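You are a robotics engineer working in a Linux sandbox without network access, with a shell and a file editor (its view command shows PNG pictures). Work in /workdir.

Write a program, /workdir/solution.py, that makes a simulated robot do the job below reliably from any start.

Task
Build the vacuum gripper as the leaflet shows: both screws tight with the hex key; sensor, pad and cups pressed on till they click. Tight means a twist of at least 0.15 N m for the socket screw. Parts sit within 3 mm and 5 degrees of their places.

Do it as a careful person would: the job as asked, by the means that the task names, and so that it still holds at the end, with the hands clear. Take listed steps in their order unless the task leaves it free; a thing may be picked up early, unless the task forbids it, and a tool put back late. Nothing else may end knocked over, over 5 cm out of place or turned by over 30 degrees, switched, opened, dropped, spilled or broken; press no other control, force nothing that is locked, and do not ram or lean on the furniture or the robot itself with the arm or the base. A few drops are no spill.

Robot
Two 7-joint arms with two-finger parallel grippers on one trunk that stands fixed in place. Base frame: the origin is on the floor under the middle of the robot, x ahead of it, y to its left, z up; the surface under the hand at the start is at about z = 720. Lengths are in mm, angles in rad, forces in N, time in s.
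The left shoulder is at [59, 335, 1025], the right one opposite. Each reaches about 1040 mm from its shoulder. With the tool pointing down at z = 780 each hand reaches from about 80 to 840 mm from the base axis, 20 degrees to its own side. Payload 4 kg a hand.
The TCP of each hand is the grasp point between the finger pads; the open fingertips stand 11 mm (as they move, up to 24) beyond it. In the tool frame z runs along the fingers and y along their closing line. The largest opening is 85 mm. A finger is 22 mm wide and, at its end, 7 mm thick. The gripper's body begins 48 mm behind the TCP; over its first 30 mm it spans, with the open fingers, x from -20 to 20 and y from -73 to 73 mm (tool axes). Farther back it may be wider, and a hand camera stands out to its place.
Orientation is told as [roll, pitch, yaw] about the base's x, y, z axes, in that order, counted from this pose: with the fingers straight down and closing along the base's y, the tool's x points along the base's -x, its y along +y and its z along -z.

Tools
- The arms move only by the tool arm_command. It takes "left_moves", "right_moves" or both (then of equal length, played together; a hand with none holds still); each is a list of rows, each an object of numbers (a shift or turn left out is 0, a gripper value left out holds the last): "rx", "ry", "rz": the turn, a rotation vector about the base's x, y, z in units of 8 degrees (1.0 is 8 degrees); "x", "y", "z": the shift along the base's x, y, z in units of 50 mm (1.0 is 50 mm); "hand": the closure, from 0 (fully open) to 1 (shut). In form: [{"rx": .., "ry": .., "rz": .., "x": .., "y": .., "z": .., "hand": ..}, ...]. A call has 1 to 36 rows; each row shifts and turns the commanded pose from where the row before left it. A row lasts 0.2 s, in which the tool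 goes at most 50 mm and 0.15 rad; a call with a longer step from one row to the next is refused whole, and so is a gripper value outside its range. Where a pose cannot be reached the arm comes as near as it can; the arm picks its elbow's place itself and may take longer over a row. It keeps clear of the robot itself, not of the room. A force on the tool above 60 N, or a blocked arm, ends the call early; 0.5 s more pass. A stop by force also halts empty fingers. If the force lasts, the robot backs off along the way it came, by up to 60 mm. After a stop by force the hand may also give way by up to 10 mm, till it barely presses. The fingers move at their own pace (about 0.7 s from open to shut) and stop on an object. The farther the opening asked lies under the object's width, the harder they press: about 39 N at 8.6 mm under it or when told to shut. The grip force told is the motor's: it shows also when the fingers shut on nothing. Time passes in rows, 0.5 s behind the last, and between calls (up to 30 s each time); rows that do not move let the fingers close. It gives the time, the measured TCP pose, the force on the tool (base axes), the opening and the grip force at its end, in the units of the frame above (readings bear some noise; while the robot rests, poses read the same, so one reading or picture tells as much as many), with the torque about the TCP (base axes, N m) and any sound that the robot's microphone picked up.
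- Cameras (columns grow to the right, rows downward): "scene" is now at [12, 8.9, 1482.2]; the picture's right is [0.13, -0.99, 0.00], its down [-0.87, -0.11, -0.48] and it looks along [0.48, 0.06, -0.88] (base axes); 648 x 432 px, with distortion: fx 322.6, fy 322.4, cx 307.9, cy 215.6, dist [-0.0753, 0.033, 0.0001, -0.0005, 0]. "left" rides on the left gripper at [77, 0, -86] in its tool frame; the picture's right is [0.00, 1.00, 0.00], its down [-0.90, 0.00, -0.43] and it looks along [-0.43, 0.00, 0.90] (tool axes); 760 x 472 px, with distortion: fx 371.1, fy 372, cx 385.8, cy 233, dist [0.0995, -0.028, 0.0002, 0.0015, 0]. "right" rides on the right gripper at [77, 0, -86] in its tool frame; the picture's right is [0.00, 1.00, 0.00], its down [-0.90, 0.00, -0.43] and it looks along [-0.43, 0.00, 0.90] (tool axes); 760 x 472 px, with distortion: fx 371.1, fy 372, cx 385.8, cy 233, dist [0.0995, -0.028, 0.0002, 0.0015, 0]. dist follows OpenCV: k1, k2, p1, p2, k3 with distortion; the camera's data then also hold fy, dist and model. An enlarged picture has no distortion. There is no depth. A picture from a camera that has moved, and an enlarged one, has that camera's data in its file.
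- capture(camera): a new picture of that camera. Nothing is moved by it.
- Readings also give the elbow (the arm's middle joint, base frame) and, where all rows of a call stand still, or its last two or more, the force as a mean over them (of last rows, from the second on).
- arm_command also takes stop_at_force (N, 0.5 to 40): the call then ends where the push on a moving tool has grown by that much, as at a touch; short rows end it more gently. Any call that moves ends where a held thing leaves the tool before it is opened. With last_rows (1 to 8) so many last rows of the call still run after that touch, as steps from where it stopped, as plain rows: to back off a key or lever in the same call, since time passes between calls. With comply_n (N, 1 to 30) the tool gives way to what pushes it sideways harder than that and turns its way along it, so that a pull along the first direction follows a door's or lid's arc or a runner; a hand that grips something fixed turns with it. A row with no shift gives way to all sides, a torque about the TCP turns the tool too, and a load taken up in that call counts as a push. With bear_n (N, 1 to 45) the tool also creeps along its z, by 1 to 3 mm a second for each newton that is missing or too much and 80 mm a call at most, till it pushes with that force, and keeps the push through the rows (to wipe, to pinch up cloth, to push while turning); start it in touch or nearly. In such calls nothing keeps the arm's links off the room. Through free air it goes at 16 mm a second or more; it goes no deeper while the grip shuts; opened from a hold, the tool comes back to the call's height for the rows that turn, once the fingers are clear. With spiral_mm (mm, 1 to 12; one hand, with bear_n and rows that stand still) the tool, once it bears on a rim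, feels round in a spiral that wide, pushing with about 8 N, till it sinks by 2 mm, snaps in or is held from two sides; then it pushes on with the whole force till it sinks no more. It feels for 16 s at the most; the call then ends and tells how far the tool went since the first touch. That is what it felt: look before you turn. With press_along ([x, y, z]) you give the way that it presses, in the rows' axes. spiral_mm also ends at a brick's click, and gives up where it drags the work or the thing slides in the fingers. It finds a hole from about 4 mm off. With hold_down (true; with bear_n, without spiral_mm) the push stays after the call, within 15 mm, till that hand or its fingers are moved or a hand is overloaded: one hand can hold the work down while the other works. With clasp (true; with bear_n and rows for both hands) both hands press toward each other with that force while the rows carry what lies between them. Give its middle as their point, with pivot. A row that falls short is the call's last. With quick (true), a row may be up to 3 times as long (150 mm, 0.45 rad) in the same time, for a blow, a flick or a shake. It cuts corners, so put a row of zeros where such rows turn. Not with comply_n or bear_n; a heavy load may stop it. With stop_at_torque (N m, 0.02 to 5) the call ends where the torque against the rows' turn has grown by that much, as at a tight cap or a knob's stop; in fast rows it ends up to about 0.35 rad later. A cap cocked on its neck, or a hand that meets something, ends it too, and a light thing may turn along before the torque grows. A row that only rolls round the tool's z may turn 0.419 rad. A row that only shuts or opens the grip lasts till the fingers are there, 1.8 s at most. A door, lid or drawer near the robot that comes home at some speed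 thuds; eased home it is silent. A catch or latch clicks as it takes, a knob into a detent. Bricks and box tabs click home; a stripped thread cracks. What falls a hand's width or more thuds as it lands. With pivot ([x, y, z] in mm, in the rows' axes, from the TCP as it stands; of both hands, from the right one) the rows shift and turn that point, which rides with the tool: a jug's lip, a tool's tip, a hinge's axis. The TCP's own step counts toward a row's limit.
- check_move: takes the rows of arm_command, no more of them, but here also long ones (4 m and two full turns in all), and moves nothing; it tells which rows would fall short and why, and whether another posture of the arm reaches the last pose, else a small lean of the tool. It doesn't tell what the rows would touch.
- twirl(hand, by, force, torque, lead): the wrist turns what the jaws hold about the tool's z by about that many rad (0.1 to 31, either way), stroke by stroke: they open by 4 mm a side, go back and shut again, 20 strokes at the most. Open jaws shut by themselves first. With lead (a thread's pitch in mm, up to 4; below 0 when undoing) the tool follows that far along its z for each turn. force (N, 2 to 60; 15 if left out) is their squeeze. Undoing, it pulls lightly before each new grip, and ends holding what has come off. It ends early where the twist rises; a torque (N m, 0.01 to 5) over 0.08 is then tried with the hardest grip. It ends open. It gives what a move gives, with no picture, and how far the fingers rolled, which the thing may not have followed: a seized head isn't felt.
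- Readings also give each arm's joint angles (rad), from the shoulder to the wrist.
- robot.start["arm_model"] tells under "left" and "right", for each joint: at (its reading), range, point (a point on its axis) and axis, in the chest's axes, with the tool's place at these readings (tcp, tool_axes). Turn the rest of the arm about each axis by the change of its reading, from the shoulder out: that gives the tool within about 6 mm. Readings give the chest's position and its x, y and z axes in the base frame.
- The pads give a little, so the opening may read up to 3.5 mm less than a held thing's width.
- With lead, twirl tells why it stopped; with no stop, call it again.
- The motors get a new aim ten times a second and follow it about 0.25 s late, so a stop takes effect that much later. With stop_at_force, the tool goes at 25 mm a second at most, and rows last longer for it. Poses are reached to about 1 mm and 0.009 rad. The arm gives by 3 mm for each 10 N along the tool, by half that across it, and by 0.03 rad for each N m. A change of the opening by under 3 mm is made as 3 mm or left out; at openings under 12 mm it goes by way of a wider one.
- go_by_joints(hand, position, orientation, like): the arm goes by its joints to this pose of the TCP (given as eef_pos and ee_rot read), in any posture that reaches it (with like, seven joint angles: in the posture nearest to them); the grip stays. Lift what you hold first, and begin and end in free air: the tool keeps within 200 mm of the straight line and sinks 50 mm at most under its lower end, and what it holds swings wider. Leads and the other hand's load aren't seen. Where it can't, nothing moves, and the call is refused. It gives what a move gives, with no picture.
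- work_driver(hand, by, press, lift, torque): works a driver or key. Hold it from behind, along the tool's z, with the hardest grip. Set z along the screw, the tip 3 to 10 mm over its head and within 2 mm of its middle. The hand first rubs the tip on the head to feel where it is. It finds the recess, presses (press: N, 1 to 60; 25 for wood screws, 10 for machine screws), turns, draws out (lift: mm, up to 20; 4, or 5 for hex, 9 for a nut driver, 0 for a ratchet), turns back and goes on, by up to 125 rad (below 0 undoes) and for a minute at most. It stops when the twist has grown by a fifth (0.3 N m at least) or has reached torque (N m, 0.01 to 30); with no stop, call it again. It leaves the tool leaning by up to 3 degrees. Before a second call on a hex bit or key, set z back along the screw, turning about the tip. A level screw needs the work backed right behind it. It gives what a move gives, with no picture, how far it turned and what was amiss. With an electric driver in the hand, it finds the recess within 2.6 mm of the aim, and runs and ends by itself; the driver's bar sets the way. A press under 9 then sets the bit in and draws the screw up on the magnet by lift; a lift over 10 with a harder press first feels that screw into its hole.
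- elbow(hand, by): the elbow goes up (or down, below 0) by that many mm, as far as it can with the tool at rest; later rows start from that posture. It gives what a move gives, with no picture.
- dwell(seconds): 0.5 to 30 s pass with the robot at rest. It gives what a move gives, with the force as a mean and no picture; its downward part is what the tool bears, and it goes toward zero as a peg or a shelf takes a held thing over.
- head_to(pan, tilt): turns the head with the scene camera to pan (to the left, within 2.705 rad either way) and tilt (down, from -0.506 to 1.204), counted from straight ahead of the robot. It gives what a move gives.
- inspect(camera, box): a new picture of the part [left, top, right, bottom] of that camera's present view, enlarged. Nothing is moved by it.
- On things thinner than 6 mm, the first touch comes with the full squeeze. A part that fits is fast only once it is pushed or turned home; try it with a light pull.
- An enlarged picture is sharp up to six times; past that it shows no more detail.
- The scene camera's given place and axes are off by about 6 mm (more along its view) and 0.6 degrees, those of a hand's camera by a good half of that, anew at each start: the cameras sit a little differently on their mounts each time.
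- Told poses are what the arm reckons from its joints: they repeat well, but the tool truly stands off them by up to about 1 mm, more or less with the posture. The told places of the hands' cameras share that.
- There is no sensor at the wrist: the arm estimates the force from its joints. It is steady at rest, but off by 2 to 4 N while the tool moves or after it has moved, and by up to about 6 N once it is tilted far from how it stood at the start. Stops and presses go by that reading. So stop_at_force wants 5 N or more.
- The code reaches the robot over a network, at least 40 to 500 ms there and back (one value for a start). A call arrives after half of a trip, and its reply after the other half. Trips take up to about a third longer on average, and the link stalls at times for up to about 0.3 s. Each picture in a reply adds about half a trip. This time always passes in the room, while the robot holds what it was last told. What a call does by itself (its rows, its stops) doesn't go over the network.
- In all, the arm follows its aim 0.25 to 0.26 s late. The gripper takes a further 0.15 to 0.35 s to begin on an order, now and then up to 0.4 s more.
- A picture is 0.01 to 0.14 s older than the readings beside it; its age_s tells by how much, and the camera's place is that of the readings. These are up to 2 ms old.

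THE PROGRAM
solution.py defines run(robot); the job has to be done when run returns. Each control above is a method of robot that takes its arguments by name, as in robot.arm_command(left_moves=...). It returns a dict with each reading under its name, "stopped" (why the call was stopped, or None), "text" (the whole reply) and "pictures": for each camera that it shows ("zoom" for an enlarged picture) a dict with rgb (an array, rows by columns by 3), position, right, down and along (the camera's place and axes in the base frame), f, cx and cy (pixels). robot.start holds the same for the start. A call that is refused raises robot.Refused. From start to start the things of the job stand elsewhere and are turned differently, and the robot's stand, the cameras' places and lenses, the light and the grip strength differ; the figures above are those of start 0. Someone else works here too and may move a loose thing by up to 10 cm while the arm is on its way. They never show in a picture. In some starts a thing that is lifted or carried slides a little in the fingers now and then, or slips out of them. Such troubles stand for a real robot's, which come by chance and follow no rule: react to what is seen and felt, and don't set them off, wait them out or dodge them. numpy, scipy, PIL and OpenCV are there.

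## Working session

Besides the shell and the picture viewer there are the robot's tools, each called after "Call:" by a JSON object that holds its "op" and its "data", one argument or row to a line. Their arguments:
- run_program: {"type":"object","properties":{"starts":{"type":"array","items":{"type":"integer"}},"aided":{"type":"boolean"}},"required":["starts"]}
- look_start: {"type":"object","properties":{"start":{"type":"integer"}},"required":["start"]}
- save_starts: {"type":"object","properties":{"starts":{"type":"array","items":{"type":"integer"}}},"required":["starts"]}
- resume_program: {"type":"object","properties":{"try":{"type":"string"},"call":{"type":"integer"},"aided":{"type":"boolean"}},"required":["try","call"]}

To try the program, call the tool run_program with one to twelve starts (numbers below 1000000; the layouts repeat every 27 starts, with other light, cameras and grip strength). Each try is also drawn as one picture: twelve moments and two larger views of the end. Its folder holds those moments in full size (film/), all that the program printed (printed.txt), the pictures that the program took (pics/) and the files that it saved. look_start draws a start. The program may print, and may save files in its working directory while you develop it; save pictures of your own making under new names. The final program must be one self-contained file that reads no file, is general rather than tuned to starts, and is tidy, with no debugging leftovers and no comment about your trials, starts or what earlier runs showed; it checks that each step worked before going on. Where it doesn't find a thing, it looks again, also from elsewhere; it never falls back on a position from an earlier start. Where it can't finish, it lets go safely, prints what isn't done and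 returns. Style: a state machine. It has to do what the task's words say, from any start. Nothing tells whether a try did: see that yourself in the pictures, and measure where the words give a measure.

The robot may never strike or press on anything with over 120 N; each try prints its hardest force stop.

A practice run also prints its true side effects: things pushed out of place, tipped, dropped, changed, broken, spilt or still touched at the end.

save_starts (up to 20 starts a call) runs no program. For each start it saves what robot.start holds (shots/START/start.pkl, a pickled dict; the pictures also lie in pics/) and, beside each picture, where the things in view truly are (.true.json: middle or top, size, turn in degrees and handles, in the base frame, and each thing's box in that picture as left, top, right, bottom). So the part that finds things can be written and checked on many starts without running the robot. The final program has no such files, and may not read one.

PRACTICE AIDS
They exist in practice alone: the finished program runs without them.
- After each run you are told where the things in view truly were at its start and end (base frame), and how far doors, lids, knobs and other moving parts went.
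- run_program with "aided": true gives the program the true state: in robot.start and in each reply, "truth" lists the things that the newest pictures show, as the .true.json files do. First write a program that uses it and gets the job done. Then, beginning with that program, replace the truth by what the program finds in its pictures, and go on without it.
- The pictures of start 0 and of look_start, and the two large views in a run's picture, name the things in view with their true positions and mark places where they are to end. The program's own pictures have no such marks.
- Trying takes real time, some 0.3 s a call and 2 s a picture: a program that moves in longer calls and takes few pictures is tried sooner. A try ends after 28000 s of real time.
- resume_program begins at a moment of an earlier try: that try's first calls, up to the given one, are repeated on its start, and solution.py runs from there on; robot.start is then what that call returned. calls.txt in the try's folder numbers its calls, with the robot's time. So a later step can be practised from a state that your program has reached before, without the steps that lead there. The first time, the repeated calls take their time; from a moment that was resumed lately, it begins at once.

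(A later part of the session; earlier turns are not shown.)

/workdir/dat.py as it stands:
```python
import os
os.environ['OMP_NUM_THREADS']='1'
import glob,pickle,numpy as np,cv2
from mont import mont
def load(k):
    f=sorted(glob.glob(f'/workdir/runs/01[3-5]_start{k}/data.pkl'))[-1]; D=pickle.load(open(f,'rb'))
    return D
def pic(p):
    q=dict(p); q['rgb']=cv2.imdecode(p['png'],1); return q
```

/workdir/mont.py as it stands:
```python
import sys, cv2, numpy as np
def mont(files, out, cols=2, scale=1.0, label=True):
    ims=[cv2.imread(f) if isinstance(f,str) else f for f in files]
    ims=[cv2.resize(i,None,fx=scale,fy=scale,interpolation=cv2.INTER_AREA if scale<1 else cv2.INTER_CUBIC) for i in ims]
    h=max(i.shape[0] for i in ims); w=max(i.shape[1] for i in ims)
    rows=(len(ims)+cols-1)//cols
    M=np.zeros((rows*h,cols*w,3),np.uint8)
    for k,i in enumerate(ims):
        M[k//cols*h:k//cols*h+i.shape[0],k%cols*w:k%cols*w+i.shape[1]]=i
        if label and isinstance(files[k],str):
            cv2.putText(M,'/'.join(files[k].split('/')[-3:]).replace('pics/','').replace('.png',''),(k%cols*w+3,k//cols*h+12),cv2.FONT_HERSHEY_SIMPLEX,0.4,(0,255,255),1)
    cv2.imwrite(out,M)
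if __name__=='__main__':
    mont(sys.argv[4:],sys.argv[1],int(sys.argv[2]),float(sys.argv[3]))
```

Call:
{"op": "run_program", "data": {
  "starts": [1,3,4,5,6,7,8,9,10,13,15,17],
  "aided": true
}}

```text
start 1: the program ran to its end; ended at 174 s after 126 calls; force stops 0; side effects: none; picture: runs/014_start1/film.png
truly, at the start (base frame, mm): flange gasket middle [534.0, -188.0, 736.0], turned -92.0 degrees; gripper plate middle [467.0, -116.0, 748.0], turned 65.0 degrees; stem spring middle [632.0, -56.0, 728.0], turned -10.0 degrees; guide collar middle [534.0, 397.0, 725.0], turned -84.0 degrees; stem spring middle [611.0, 154.0, 734.0], turned -121.0 degrees; guide collar middle [604.0, -114.0, 731.0], turned -179.0 degrees; stem spring middle [390.0, 140.0, 728.0], turned -28.0 degrees; guide collar middle [459.0, 47.0, 725.0], turned -109.0 degrees; stem spring middle [701.0, 202.0, 734.0], turned 84.0 degrees; guide collar middle [678.0, 299.0, 731.0], turned -101.0 degrees; lifting pad middle [698.0, -9.0, 733.0], turned 159.0 degrees; cell sensor middle [670.0, 69.0, 728.0], turned 39.0 degrees; socket screw middle [500.0, -306.0, 725.0], turned 115.0 degrees; socket screw middle [647.0, -89.0, 725.0], turned 62.0 degrees; suction cup middle [609.0, 398.0, 729.0], turned -134.0 degrees; suction cup middle [479.0, 95.0, 729.0], turned 130.0 degrees
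truly, at the end (base frame, mm): flange gasket middle [534.0, -188.0, 736.0], turned -92.0 degrees; gripper plate middle [467.0, -116.0, 748.0], turned 65.0 degrees; stem spring middle [632.0, -56.0, 728.0], turned -10.0 degrees; guide collar middle [534.0, 397.0, 725.0], turned -84.0 degrees; stem spring middle [611.0, 154.0, 734.0], turned -121.0 degrees; guide collar middle [604.0, -114.0, 731.0], turned -179.0 degrees; stem spring middle [390.0, 140.0, 728.0], turned -28.0 degrees; guide collar middle [459.0, 47.0, 725.0], turned -109.0 degrees; stem spring middle [701.0, 202.0, 734.0], turned 84.0 degrees; guide collar middle [678.0, 299.0, 731.0], turned -101.0 degrees; lifting pad middle [698.0, -9.0, 733.0], turned 159.0 degrees; cell sensor middle [670.0, 69.0, 728.0], turned 39.0 degrees; socket screw middle [500.0, -306.0, 725.0], turned 115.0 degrees; socket screw middle [647.0, -89.0, 725.0], turned 62.0 degrees; suction cup middle [609.0, 398.0, 729.0], turned -134.0 degrees; suction cup middle [479.0, 95.0, 729.0], turned 130.0 degrees
stand [589.  16. 720.]
pics 61 sim 173.4 real 238 at 09:27:20

start 3: the program ran to its end; ended at 190 s after 127 calls; force stops 0; side effects: none; picture: runs/014_start3/film.png
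truly, at the start (base frame, mm): flange gasket middle [525.0, -280.0, 736.0], turned -90.0 degrees; gripper plate middle [625.0, -223.0, 750.0], turned 32.0 degrees; stem spring middle [582.0, 91.0, 734.0], turned -19.0 degrees; guide collar middle [712.0, 44.0, 728.0], turned -92.0 degrees; stem spring middle [568.0, 279.0, 728.0], turned -35.0 degrees; guide collar middle [641.0, 30.0, 729.0], turned -177.0 degrees; stem spring middle [506.0, -20.0, 728.0], turned -177.0 degrees; guide collar middle [493.0, -133.0, 725.0], turned -109.0 degrees; stem spring middle [549.0, 126.0, 734.0], turned 153.0 degrees; guide collar middle [587.0, 157.0, 731.0], turned -162.0 degrees; lifting pad middle [723.0, 210.0, 737.0], turned -88.0 degrees; cell sensor middle [484.0, 18.0, 728.0], turned -176.0 degrees; socket screw middle [654.0, -512.0, 725.0], turned -10.0 degrees; socket screw middle [489.0, -370.0, 725.0], turned 172.0 degrees; suction cup middle [373.0, 52.0, 729.0], turned -155.0 degrees; suction cup middle [529.0, 83.0, 735.0], turned 46.0 degrees
truly, at the end (base frame, mm): flange gasket middle [525.0, -280.0, 736.0], turned -90.0 degrees; gripper plate middle [625.0, -223.0, 750.0], turned 32.0 degrees; stem spring middle [582.0, 91.0, 734.0], turned -19.0 degrees; guide collar middle [712.0, 44.0, 728.0], turned -92.0 degrees; stem spring middle [568.0, 279.0, 728.0], turned -35.0 degrees; guide collar middle [641.0, 30.0, 729.0], turned -177.0 degrees; stem spring middle [506.0, -20.0, 728.0], turned -177.0 degrees; guide collar middle [493.0, -133.0, 725.0], turned -109.0 degrees; stem spring middle [549.0, 126.0, 734.0], turned 153.0 degrees; guide collar middle [587.0, 157.0, 731.0], turned -162.0 degrees; lifting pad middle [723.0, 210.0, 737.0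], turned -88.0 degrees; cell sensor middle [484.0, 18.0, 728.0], turned -176.0 degrees; socket screw middle [654.0, -512.0, 725.0], turned -10.0 degrees; socket screw middle [489.0, -370.0, 725.0], turned 172.0 degrees; suction cup middle [373.0, 52.0, 729.0], turned -155.0 degrees; suction cup middle [529.0, 83.0, 735.0], turned 46.0 degrees
stand [604. -77. 720.]
pics 61 sim 189.8 real 251 at 09:27:02

start 4: the program ran to its end; ended at 157 s after 127 calls; force stops 0; side effects: none; picture: runs/014_start4/film.png
truly, at the start (base frame, mm): flange gasket middle [523.0, -237.0, 736.0], turned -91.0 degrees; gripper plate middle [648.0, -232.0, 755.0], turned -93.0 degrees; stem spring middle [663.0, 162.0, 734.0], turned 97.0 degrees; guide collar middle [655.0, 9.0, 728.0], turned 89.0 degrees; stem spring middle [507.0, 41.0, 728.0], turned -97.0 degrees; guide collar middle [708.0, 32.0, 725.0], turned -91.0 degrees; stem spring middle [550.0, -57.0, 736.0], turned -124.0 degrees; guide collar middle [506.0, -88.0, 725.0], turned -61.0 degrees; stem spring middle [425.0, 27.0, 728.0], turned -61.0 degrees; guide collar middle [442.0, 68.0, 725.0], turned -62.0 degrees; lifting pad middle [704.0, 309.0, 737.0], turned 149.0 degrees; cell sensor middle [595.0, 339.0, 728.0], turned -150.0 degrees; socket screw middle [449.0, -320.0, 725.0], turned 172.0 degrees; socket screw middle [628.0, -356.0, 725.0], turned 144.0 degrees; suction cup middle [377.0, 74.0, 729.0], turned 13.0 degrees; suction cup middle [477.0, -14.0, 729.0], turned -84.0 degrees
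truly, at the end (base frame, mm): flange gasket middle [523.0, -237.0, 736.0], turned -91.0 degrees; gripper plate middle [648.0, -232.0, 755.0], turned -93.0 degrees; stem spring middle [663.0, 162.0, 734.0], turned 97.0 degrees; guide collar middle [655.0, 9.0, 728.0], turned 89.0 degrees; stem spring middle [507.0, 41.0, 728.0], turned -97.0 degrees; guide collar middle [708.0, 32.0, 725.0], turned -91.0 degrees; stem spring middle [550.0, -57.0, 736.0], turned -124.0 degrees; guide collar middle [506.0, -88.0, 725.0], turned -61.0 degrees; stem spring middle [425.0, 27.0, 728.0], turned -61.0 degrees; guide collar middle [442.0, 68.0, 725.0], turned -62.0 degrees; lifting pad middle [704.0, 309.0, 737.0], turned 149.0 degrees; cell sensor middle [595.0, 339.0, 728.0], turned -150.0 degrees; socket screw middle [449.0, -320.0, 725.0], turned 172.0 degrees; socket screw middle [628.0, -356.0, 725.0], turned 144.0 degrees; suction cup middle [377.0, 74.0, 729.0], turned 13.0 degrees; suction cup middle [477.0, -14.0, 729.0], turned -84.0 degrees
stand [607. -29. 720.]
pics 61 sim 157.1 real 224 at 09:27:01

start 5: the program ran to its end; ended at 210 s after 127 calls; force stops 0; side effects: none; picture: runs/014_start5/film.png
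truly, at the start (base frame, mm): flange gasket middle [517.0, -126.0, 736.0], turned -92.0 degrees; gripper plate middle [645.0, -43.0, 752.0], turned -121.0 degrees; stem spring middle [533.0, 145.0, 728.0], turned 9.0 degrees; guide collar middle [448.0, -7.0, 725.0], turned -122.0 degrees; stem spring middle [476.0, 416.0, 728.0], turned -63.0 degrees; guide collar middle [668.0, 411.0, 725.0], turned -109.0 degrees; stem spring middle [669.0, 458.0, 728.0], turned 146.0 degrees; guide collar middle [325.0, 183.0, 725.0], turned 147.0 degrees; stem spring middle [631.0, 301.0, 734.0], turned 81.0 degrees; guide collar middle [627.0, 463.0, 725.0], turned 112.0 degrees; lifting pad middle [546.0, 253.0, 739.0], turned 96.0 degrees; cell sensor middle [752.0, 309.0, 728.0], turned 123.0 degrees; socket screw middle [666.0, -290.0, 725.0], turned 138.0 degrees; socket screw middle [430.0, -146.0, 725.0], turned -57.0 degrees; suction cup middle [460.0, 312.0, 729.0], turned -101.0 degrees; suction cup middle [654.0, 158.0, 729.0], turned -169.0 degrees
truly, at the end (base frame, mm): flange gasket middle [517.0, -126.0, 736.0], turned -92.0 degrees; gripper plate middle [645.0, -43.0, 752.0], turned -121.0 degrees; stem spring middle [533.0, 145.0, 728.0], turned 9.0 degrees; guide collar middle [448.0, -7.0, 725.0], turned -122.0 degrees; stem spring middle [476.0, 416.0, 728.0], turned -63.0 degrees; guide collar middle [668.0, 411.0, 725.0], turned -109.0 degrees; stem spring middle [669.0, 458.0, 728.0], turned 146.0 degrees; guide collar middle [325.0, 183.0, 725.0], turned 147.0 degrees; stem spring middle [631.0, 301.0, 734.0], turned 81.0 degrees; guide collar middle [627.0, 463.0, 725.0], turned 112.0 degrees; lifting pad middle [546.0, 253.0, 739.0], turned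 96.0 degrees; cell sensor middle [752.0, 309.0, 728.0], turned 123.0 degrees; socket screw middle [666.0, -290.0, 725.0], turned 138.0 degrees; socket screw middle [430.0, -146.0, 725.0], turned -57.0 degrees; suction cup middle [460.0, 312.0, 729.0], turned -101.0 degrees; suction cup middle [654.0, 158.0, 729.0], turned -169.0 degrees
stand [610.  67. 720.]
pics 61 sim 209.9 real 272 at 09:27:02

start 6: the program ran to its end; ended at 195 s after 127 calls; force stops 0; side effects: none; picture: runs/014_start6/film.png
truly, at the start (base frame, mm): flange gasket middle [575.0, -330.0, 736.0], turned -90.0 degrees; gripper plate middle [690.0, -332.0, 755.0], turned -90.0 degrees; stem spring middle [810.0, 137.0, 728.0], turned -147.0 degrees; guide collar middle [525.0, -138.0, 725.0], turned 142.0 degrees; stem spring middle [472.0, 54.0, 728.0], turned 18.0 degrees; guide collar middle [601.0, -128.0, 733.0], turned 85.0 degrees; stem spring middle [702.0, 138.0, 734.0], turned 140.0 degrees; guide collar middle [399.0, 61.0, 725.0], turned 35.0 degrees; stem spring middle [696.0, 87.0, 734.0], turned -86.0 degrees; guide collar middle [463.0, -97.0, 725.0], turned -139.0 degrees; lifting pad middle [630.0, -15.0, 739.0], turned 24.0 degrees; cell sensor middle [585.0, -213.0, 728.0], turned 42.0 degrees; socket screw middle [679.0, -250.0, 725.0], turned -26.0 degrees; socket screw middle [505.0, -224.0, 725.0], turned 117.0 degrees; suction cup middle [732.0, -147.0, 729.0], turned -32.0 degrees; suction cup middle [435.0, 112.0, 729.0], turned -45.0 degrees
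truly, at the end (base frame, mm): flange gasket middle [575.0, -330.0, 736.0], turned -90.0 degrees; gripper plate middle [690.0, -332.0, 755.0], turned -90.0 degrees; stem spring middle [810.0, 137.0, 728.0], turned -147.0 degrees; guide collar middle [525.0, -138.0, 725.0], turned 142.0 degrees; stem spring middle [472.0, 54.0, 728.0], turned 18.0 degrees; guide collar middle [601.0, -128.0, 733.0], turned 85.0 degrees; stem spring middle [702.0, 138.0, 734.0], turned 140.0 degrees; guide collar middle [399.0, 61.0, 725.0], turned 35.0 degrees; stem spring middle [696.0, 87.0, 734.0], turned -86.0 degrees; guide collar middle [463.0, -97.0, 725.0], turned -139.0 degrees; lifting pad middle [630.0, -15.0, 739.0], turned 24.0 degrees; cell sensor middle [585.0, -213.0, 728.0], turned 42.0 degrees; socket screw middle [679.0, -250.0, 725.0], turned -26.0 degrees; socket screw middle [505.0, -224.0, 725.0], turned 117.0 degrees; suction cup middle [732.0, -147.0, 729.0], turned -32.0 degrees; suction cup middle [435.0, 112.0, 729.0], turned -45.0 degrees
stand [ 637. -128.  720.]
pics 61 sim 195.1 real 260 at 09:27:43

start 7: the program ran to its end; ended at 169 s after 126 calls; force stops 0; side effects: none; picture: runs/014_start7/film.png
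truly, at the start (base frame, mm): flange gasket middle [544.0, -239.0, 736.0], turned -93.0 degrees; gripper plate middle [679.0, -345.0, 745.0], turned 119.0 degrees; stem spring middle [394.0, -106.0, 728.0], turned 137.0 degrees; guide collar middle [687.0, -78.0, 725.0], turned 150.0 degrees; stem spring middle [511.0, -14.0, 728.0], turned 162.0 degrees; guide collar middle [487.0, -150.0, 725.0], turned 30.0 degrees; stem spring middle [682.0, 0.0, 728.0], turned -78.0 degrees; guide collar middle [548.0, -51.0, 733.0], turned 94.0 degrees; stem spring middle [539.0, 134.0, 734.0], turned 122.0 degrees; guide collar middle [647.0, 215.0, 731.0], turned 35.0 degrees; lifting pad middle [799.0, 280.0, 733.0], turned -150.0 degrees; cell sensor middle [428.0, 34.0, 728.0], turned 125.0 degrees; socket screw middle [631.0, -127.0, 725.0], turned 14.0 degrees; socket screw middle [574.0, -108.0, 725.0], turned 81.0 degrees; suction cup middle [474.0, -46.0, 729.0], turned -1.0 degrees; suction cup middle [504.0, 27.0, 729.0], turned 149.0 degrees
truly, at the end (base frame, mm): flange gasket middle [544.0, -239.0, 736.0], turned -93.0 degrees; gripper plate middle [679.0, -345.0, 745.0], turned 119.0 degrees; stem spring middle [394.0, -106.0, 728.0], turned 137.0 degrees; guide collar middle [687.0, -78.0, 725.0], turned 150.0 degrees; stem spring middle [511.0, -14.0, 728.0], turned 162.0 degrees; guide collar middle [487.0, -150.0, 725.0], turned 30.0 degrees; stem spring middle [682.0, 0.0, 728.0], turned -78.0 degrees; guide collar middle [548.0, -51.0, 733.0], turned 94.0 degrees; stem spring middle [539.0, 134.0, 734.0], turned 122.0 degrees; guide collar middle [647.0, 215.0, 731.0], turned 35.0 degrees; lifting pad middle [799.0, 280.0, 733.0], turned -150.0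 degrees; cell sensor middle [428.0, 34.0, 728.0], turned 125.0 degrees; socket screw middle [631.0, -127.0, 725.0], turned 14.0 degrees; socket screw middle [574.0, -108.0, 725.0], turned 81.0 degrees; suction cup middle [474.0, -46.0, 729.0], turned -1.0 degrees; suction cup middle [504.0, 27.0, 729.0], turned 149.0 degrees
stand [595. -35. 720.]
pics 61 sim 169.2 real 231 at 09:27:41

start 8: the program ran to its end; ended at 167 s after 127 calls; force stops 0; side effects: none; picture: runs/014_start8/film.png
truly, at the start (base frame, mm): flange gasket middle [525.0, -230.0, 736.0], turned -90.0 degrees; gripper plate middle [616.0, -146.0, 746.0], turned -169.0 degrees; stem spring middle [452.0, 225.0, 728.0], turned -57.0 degrees; guide collar middle [707.0, 23.0, 725.0], turned 120.0 degrees; stem spring middle [524.0, 338.0, 728.0], turned -52.0 degrees; guide collar middle [359.0, 71.0, 725.0], turned -31.0 degrees; stem spring middle [513.0, -81.0, 728.0], turned 0.0 degrees; guide collar middle [670.0, 254.0, 731.0], turned 108.0 degrees; stem spring middle [406.0, -160.0, 728.0], turned 64.0 degrees; guide collar middle [431.0, -41.0, 725.0], turned 177.0 degrees; lifting pad middle [496.0, -19.0, 733.0], turned 76.0 degrees; cell sensor middle [498.0, 56.0, 728.0], turned 71.0 degrees; socket screw middle [662.0, -303.0, 729.0], turned -55.0 degrees; socket screw middle [512.0, -299.0, 729.0], turned -135.0 degrees; suction cup middle [664.0, 103.0, 735.0], turned 103.0 degrees; suction cup middle [526.0, 120.0, 735.0], turned 161.0 degrees
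truly, at the end (base frame, mm): flange gasket middle [525.0, -230.0, 736.0], turned -90.0 degrees; gripper plate middle [616.0, -146.0, 746.0], turned -169.0 degrees; stem spring middle [452.0, 225.0, 728.0], turned -57.0 degrees; guide collar middle [707.0, 23.0, 725.0], turned 120.0 degrees; stem spring middle [524.0, 338.0, 728.0], turned -52.0 degrees; guide collar middle [359.0, 71.0, 725.0], turned -31.0 degrees; stem spring middle [513.0, -81.0, 728.0], turned 0.0 degrees; guide collar middle [670.0, 254.0, 731.0], turned 108.0 degrees; stem spring middle [406.0, -160.0, 728.0], turned 64.0 degrees; guide collar middle [431.0, -41.0, 725.0], turned 177.0 degrees; lifting pad middle [496.0, -19.0, 733.0], turned 76.0 degrees; cell sensor middle [498.0, 56.0, 728.0], turned 71.0 degrees; socket screw middle [662.0, -303.0, 729.0], turned -55.0 degrees; socket screw middle [512.0, -299.0, 729.0], turned -135.0 degrees; suction cup middle [664.0, 103.0, 735.0], turned 103.0 degrees; suction cup middle [526.0, 120.0, 735.0], turned 161.0 degrees
stand [604. -32. 720.]
pics 61 sim 166.6 real 231 at 09:27:21

start 9: the program ran to its end; ended at 165 s after 127 calls; force stops 0; side effects: none; picture: runs/014_start9/film.png
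truly, at the start (base frame, mm): flange gasket middle [572.0, -228.0, 736.0], turned -95.0 degrees; gripper plate middle [700.0, -145.0, 748.0], turned 179.0 degrees; stem spring middle [694.0, 18.0, 736.0], turned 105.0 degrees; guide collar middle [565.0, -19.0, 725.0], turned -7.0 degrees; stem spring middle [535.0, 32.0, 728.0], turned 128.0 degrees; guide collar middle [558.0, -127.0, 725.0], turned 83.0 degrees; stem spring middle [450.0, 325.0, 728.0], turned 89.0 degrees; guide collar middle [746.0, 86.0, 731.0], turned 112.0 degrees; stem spring middle [706.0, 181.0, 734.0], turned 29.0 degrees; guide collar middle [642.0, 185.0, 731.0], turned 141.0 degrees; lifting pad middle [641.0, 360.0, 733.0], turned -65.0 degrees; cell sensor middle [637.0, 121.0, 734.0], turned -21.0 degrees; socket screw middle [608.0, -191.0, 731.0], turned -109.0 degrees; socket screw middle [567.0, -379.0, 725.0], turned -109.0 degrees; suction cup middle [596.0, -66.0, 737.0], turned -103.0 degrees; suction cup middle [810.0, 252.0, 729.0], turned -80.0 degrees
truly, at the end (base frame, mm): flange gasket middle [572.0, -228.0, 736.0], turned -95.0 degrees; gripper plate middle [700.0, -145.0, 748.0], turned 179.0 degrees; stem spring middle [694.0, 18.0, 736.0], turned 105.0 degrees; guide collar middle [565.0, -19.0, 725.0], turned -7.0 degrees; stem spring middle [535.0, 32.0, 728.0], turned 128.0 degrees; guide collar middle [558.0, -127.0, 725.0], turned 83.0 degrees; stem spring middle [450.0, 325.0, 728.0], turned 89.0 degrees; guide collar middle [746.0, 86.0, 731.0], turned 112.0 degrees; stem spring middle [706.0, 181.0, 734.0], turned 29.0 degrees; guide collar middle [642.0, 185.0, 731.0], turned 141.0 degrees; lifting pad middle [641.0, 360.0, 733.0], turned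 -65.0 degrees; cell sensor middle [637.0, 121.0, 734.0], turned -21.0 degrees; socket screw middle [608.0, -191.0, 731.0], turned -109.0 degrees; socket screw middle [567.0, -379.0, 725.0], turned -109.0 degrees; suction cup middle [596.0, -66.0, 737.0], turned -103.0 degrees; suction cup middle [810.0, 252.0, 729.0], turned -80.0 degrees
stand [637. -44. 720.]
pics 61 sim 164.7 real 221 at 09:27:00

start 10: the program ran to its end; ended at 159 s after 126 calls; force stops 0; side effects: none; picture: runs/014_start10/film.png
truly, at the start (base frame, mm): flange gasket middle [525.0, -180.0, 736.0], turned -90.0 degrees; gripper plate middle [646.0, -265.0, 746.0], turned -86.0 degrees; stem spring middle [734.0, 298.0, 728.0], turned -80.0 degrees; guide collar middle [549.0, 282.0, 731.0], turned 15.0 degrees; stem spring middle [823.0, 211.0, 728.0], turned 39.0 degrees; guide collar middle [697.0, 109.0, 725.0], turned 118.0 degrees; stem spring middle [521.0, -57.0, 728.0], turned 11.0 degrees; guide collar middle [497.0, 0.0, 725.0], turned 166.0 degrees; stem spring middle [583.0, -135.0, 734.0], turned -65.0 degrees; guide collar middle [489.0, 81.0, 725.0], turned -7.0 degrees; lifting pad middle [659.0, 430.0, 733.0], turned 1.0 degrees; cell sensor middle [693.0, 42.0, 728.0], turned 69.0 degrees; socket screw middle [587.0, -32.0, 733.0], turned 135.0 degrees; socket screw middle [497.0, -244.0, 731.0], turned -129.0 degrees; suction cup middle [433.0, 251.0, 729.0], turned -10.0 degrees; suction cup middle [505.0, 28.0, 729.0], turned 62.0 degrees
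truly, at the end (base frame, mm): flange gasket middle [525.0, -180.0, 736.0], turned -90.0 degrees; gripper plate middle [646.0, -265.0, 746.0], turned -86.0 degrees; stem spring middle [734.0, 298.0, 728.0], turned -80.0 degrees; guide collar middle [549.0, 282.0, 731.0], turned 15.0 degrees; stem spring middle [823.0, 211.0, 728.0], turned 39.0 degrees; guide collar middle [697.0, 109.0, 725.0], turned 118.0 degrees; stem spring middle [521.0, -57.0, 728.0], turned 11.0 degrees; guide collar middle [497.0, 0.0, 725.0], turned 166.0 degrees; stem spring middle [583.0, -135.0, 734.0], turned -65.0 degrees; guide collar middle [489.0, 81.0, 725.0], turned -7.0 degrees; lifting pad middle [659.0, 430.0, 733.0], turned 1.0 degrees; cell sensor middle [693.0, 42.0, 728.0], turned 69.0 degrees; socket screw middle [587.0, -32.0, 733.0], turned 135.0 degrees; socket screw middle [497.0, -244.0, 731.0], turned -129.0 degrees; suction cup middle [433.0, 251.0, 729.0], turned -10.0 degrees; suction cup middle [505.0, 28.0, 729.0], turned 62.0 degrees
stand [595.  28. 720.]
pics 61 sim 158.9 real 219 at 09:27:40

start 13: the program ran to its end; ended at 154 s after 126 calls; force stops 0; side effects: none; picture: runs/014_start13/film.png
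truly, at the start (base frame, mm): flange gasket middle [521.0, -174.0, 736.0], turned -85.0 degrees; gripper plate middle [642.0, -186.0, 755.0], turned -88.0 degrees; stem spring middle [827.0, 297.0, 728.0], turned -169.0 degrees; guide collar middle [537.0, 256.0, 731.0], turned 17.0 degrees; stem spring middle [520.0, 117.0, 727.0], turned -10.0 degrees; guide collar middle [715.0, -54.0, 725.0], turned 7.0 degrees; stem spring middle [608.0, 187.0, 734.0], turned 136.0 degrees; guide collar middle [627.0, 146.0, 731.0], turned -97.0 degrees; stem spring middle [444.0, 185.0, 728.0], turned 10.0 degrees; guide collar middle [719.0, 201.0, 725.0], turned 68.0 degrees; lifting pad middle [506.0, -3.0, 733.0], turned 28.0 degrees; cell sensor middle [571.0, 122.0, 728.0], turned -13.0 degrees; socket screw middle [671.0, -309.0, 725.0], turned 142.0 degrees; socket screw middle [607.0, -47.0, 729.0], turned -120.0 degrees; suction cup middle [700.0, -2.0, 729.0], turned 106.0 degrees; suction cup middle [717.0, 101.0, 729.0], turned 125.0 degrees
truly, at the end (base frame, mm): flange gasket middle [521.0, -174.0, 736.0], turned -85.0 degrees; gripper plate middle [642.0, -186.0, 755.0], turned -88.0 degrees; stem spring middle [827.0, 297.0, 728.0], turned -169.0 degrees; guide collar middle [537.0, 256.0, 731.0], turned 17.0 degrees; stem spring middle [520.0, 117.0, 727.0], turned -10.0 degrees; guide collar middle [715.0, -54.0, 725.0], turned 7.0 degrees; stem spring middle [608.0, 187.0, 734.0], turned 136.0 degrees; guide collar middle [627.0, 146.0, 731.0], turned -97.0 degrees; stem spring middle [444.0, 185.0, 728.0], turned 10.0 degrees; guide collar middle [719.0, 201.0, 725.0], turned 68.0 degrees; lifting pad middle [506.0, -3.0, 733.0], turned 28.0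 degrees; cell sensor middle [571.0, 122.0, 728.0], turned -13.0 degrees; socket screw middle [671.0, -309.0, 725.0], turned 142.0 degrees; socket screw middle [607.0, -47.0, 729.0], turned -120.0 degrees; suction cup middle [700.0, -2.0, 729.0], turned 106.0 degrees; suction cup middle [717.0, 101.0, 729.0], turned 125.0 degrees
stand [598.  13. 720.]
pics 61 sim 154.0 real 217 at 09:27:42

start 15: the program ran to its end; ended at 165 s after 128 calls; force stops 0; side effects: none; picture: runs/014_start15/film.png
truly, at the start (base frame, mm): flange gasket middle [522.0, -272.0, 736.0], turned -88.0 degrees; gripper plate middle [666.0, -330.0, 750.0], turned 95.0 degrees; stem spring middle [488.0, -170.0, 728.0], turned 115.0 degrees; guide collar middle [705.0, -27.0, 725.0], turned -133.0 degrees; stem spring middle [790.0, 250.0, 728.0], turned -135.0 degrees; guide collar middle [505.0, 114.0, 731.0], turned -85.0 degrees; stem spring middle [625.0, 87.0, 734.0], turned -161.0 degrees; guide collar middle [448.0, 176.0, 725.0], turned 167.0 degrees; stem spring middle [395.0, -153.0, 728.0], turned -104.0 degrees; guide collar middle [412.0, -118.0, 725.0], turned -27.0 degrees; lifting pad middle [496.0, -54.0, 733.0], turned -157.0 degrees; cell sensor middle [756.0, 210.0, 728.0], turned -15.0 degrees; socket screw middle [627.0, -442.0, 725.0], turned -91.0 degrees; socket screw middle [519.0, -354.0, 728.0], turned -31.0 degrees; suction cup middle [684.0, -89.0, 729.0], turned -8.0 degrees; suction cup middle [725.0, 309.0, 729.0], turned -25.0 degrees
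truly, at the end (base frame, mm): flange gasket middle [522.0, -272.0, 736.0], turned -88.0 degrees; gripper plate middle [666.0, -330.0, 750.0], turned 95.0 degrees; stem spring middle [488.0, -170.0, 728.0], turned 115.0 degrees; guide collar middle [705.0, -27.0, 725.0], turned -133.0 degrees; stem spring middle [790.0, 250.0, 728.0], turned -135.0 degrees; guide collar middle [505.0, 114.0, 731.0], turned -85.0 degrees; stem spring middle [625.0, 87.0, 734.0], turned -161.0 degrees; guide collar middle [448.0, 176.0, 725.0], turned 167.0 degrees; stem spring middle [395.0, -153.0, 728.0], turned -104.0 degrees; guide collar middle [412.0, -118.0, 725.0], turned -27.0 degrees; lifting pad middle [496.0, -54.0, 733.0], turned -157.0 degrees; cell sensor middle [756.0, 210.0, 728.0], turned -15.0 degrees; socket screw middle [627.0, -442.0, 725.0], turned -91.0 degrees; socket screw middle [519.0, -354.0, 728.0], turned -31.0 degrees; suction cup middle [684.0, -89.0, 729.0], turned -8.0 degrees; suction cup middle [725.0, 309.0, 729.0], turned -25.0 degrees
stand [595. -86. 720.]
cal strain right 0
pics 61 sim 165.3 real 231 at 09:27:22

start 17: the program ran to its end; ended at 194 s after 126 calls; force stops 0; side effects: none; picture: runs/014_start17/film.png
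truly, at the start (base frame, mm): flange gasket middle [575.0, -230.0, 736.0], turned -90.0 degrees; gripper plate middle [694.0, -253.0, 754.0], turned 71.0 degrees; stem spring middle [764.0, -13.0, 728.0], turned -63.0 degrees; guide collar middle [607.0, 248.0, 731.0], turned 96.0 degrees; stem spring middle [780.0, 237.0, 728.0], turned -145.0 degrees; guide collar middle [588.0, -45.0, 729.0], turned -52.0 degrees; stem spring middle [685.0, 150.0, 734.0], turned 140.0 degrees; guide collar middle [733.0, 66.0, 725.0], turned -164.0 degrees; stem spring middle [437.0, 115.0, 728.0], turned -65.0 degrees; guide collar middle [431.0, 212.0, 725.0], turned -61.0 degrees; lifting pad middle [633.0, 350.0, 733.0], turned 62.0 degrees; cell sensor middle [645.0, 46.0, 728.0], turned 53.0 degrees; socket screw middle [707.0, -441.0, 725.0], turned 155.0 degrees; socket screw middle [587.0, -322.0, 725.0], turned 106.0 degrees; suction cup middle [751.0, 106.0, 735.0], turned -136.0 degrees; suction cup middle [532.0, -22.0, 729.0], turned -168.0 degrees
truly, at the end (base frame, mm): flange gasket middle [575.0, -230.0, 736.0], turned -90.0 degrees; gripper plate middle [694.0, -253.0, 754.0], turned 71.0 degrees; stem spring middle [764.0, -13.0, 728.0], turned -63.0 degrees; guide collar middle [607.0, 248.0, 731.0], turned 96.0 degrees; stem spring middle [780.0, 237.0, 728.0], turned -145.0 degrees; guide collar middle [588.0, -45.0, 729.0], turned -52.0 degrees; stem spring middle [685.0, 150.0, 734.0], turned 140.0 degrees; guide collar middle [733.0, 66.0, 725.0], turned -164.0 degrees; stem spring middle [437.0, 115.0, 728.0], turned -65.0 degrees; guide collar middle [431.0, 212.0, 725.0], turned -61.0 degrees; lifting pad middle [633.0, 350.0, 733.0], turned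 62.0 degrees; cell sensor middle [645.0, 46.0, 728.0], turned 53.0 degrees; socket screw middle [707.0, -441.0, 725.0], turned 155.0 degrees; socket screw middle [587.0, -322.0, 725.0], turned 106.0 degrees; suction cup middle [751.0, 106.0, 735.0], turned -136.0 degrees; suction cup middle [532.0, -22.0, 729.0], turned -168.0 degrees
stand [661. -23. 720.]
pics 61 sim 193.9 real 257 at 09:27:22
```

```bash
cd /workdir
python3 - <<'EOF'
from dat import *
K=[0,1,2,3,4,5,6,7,8,9,10,13,15,17,19]
sc=[];sp=[]
for k in K:
    D=load(k); seen=set()
    for p in D['shots']:
        if p['tag'][0]!='part': continue
        t=p['tag'][1]; im=pic(p)['rgb'][36:436,180:580,::-1]; im=(255*(im/255)**0.7).astype(np.uint8)
        cv2.putText(im,f"{k} {t['tilt']} {t['centre'][2]:.0f}",(5,35),0,1.3,(0,255,255),3)
        if t['name']=='socket screw' and (t['centre'][2]>726 or k%5==0): sc.append(im)
        if t['name']=='stem spring' and (t['centre'][2]!=728 or k%7==0): sp.append(im)
mont(sc[:32]+sp[:52],'v/a.png',14,0.34)
print(len(sc),len(sp))
EOF
```

```text
28 50
```

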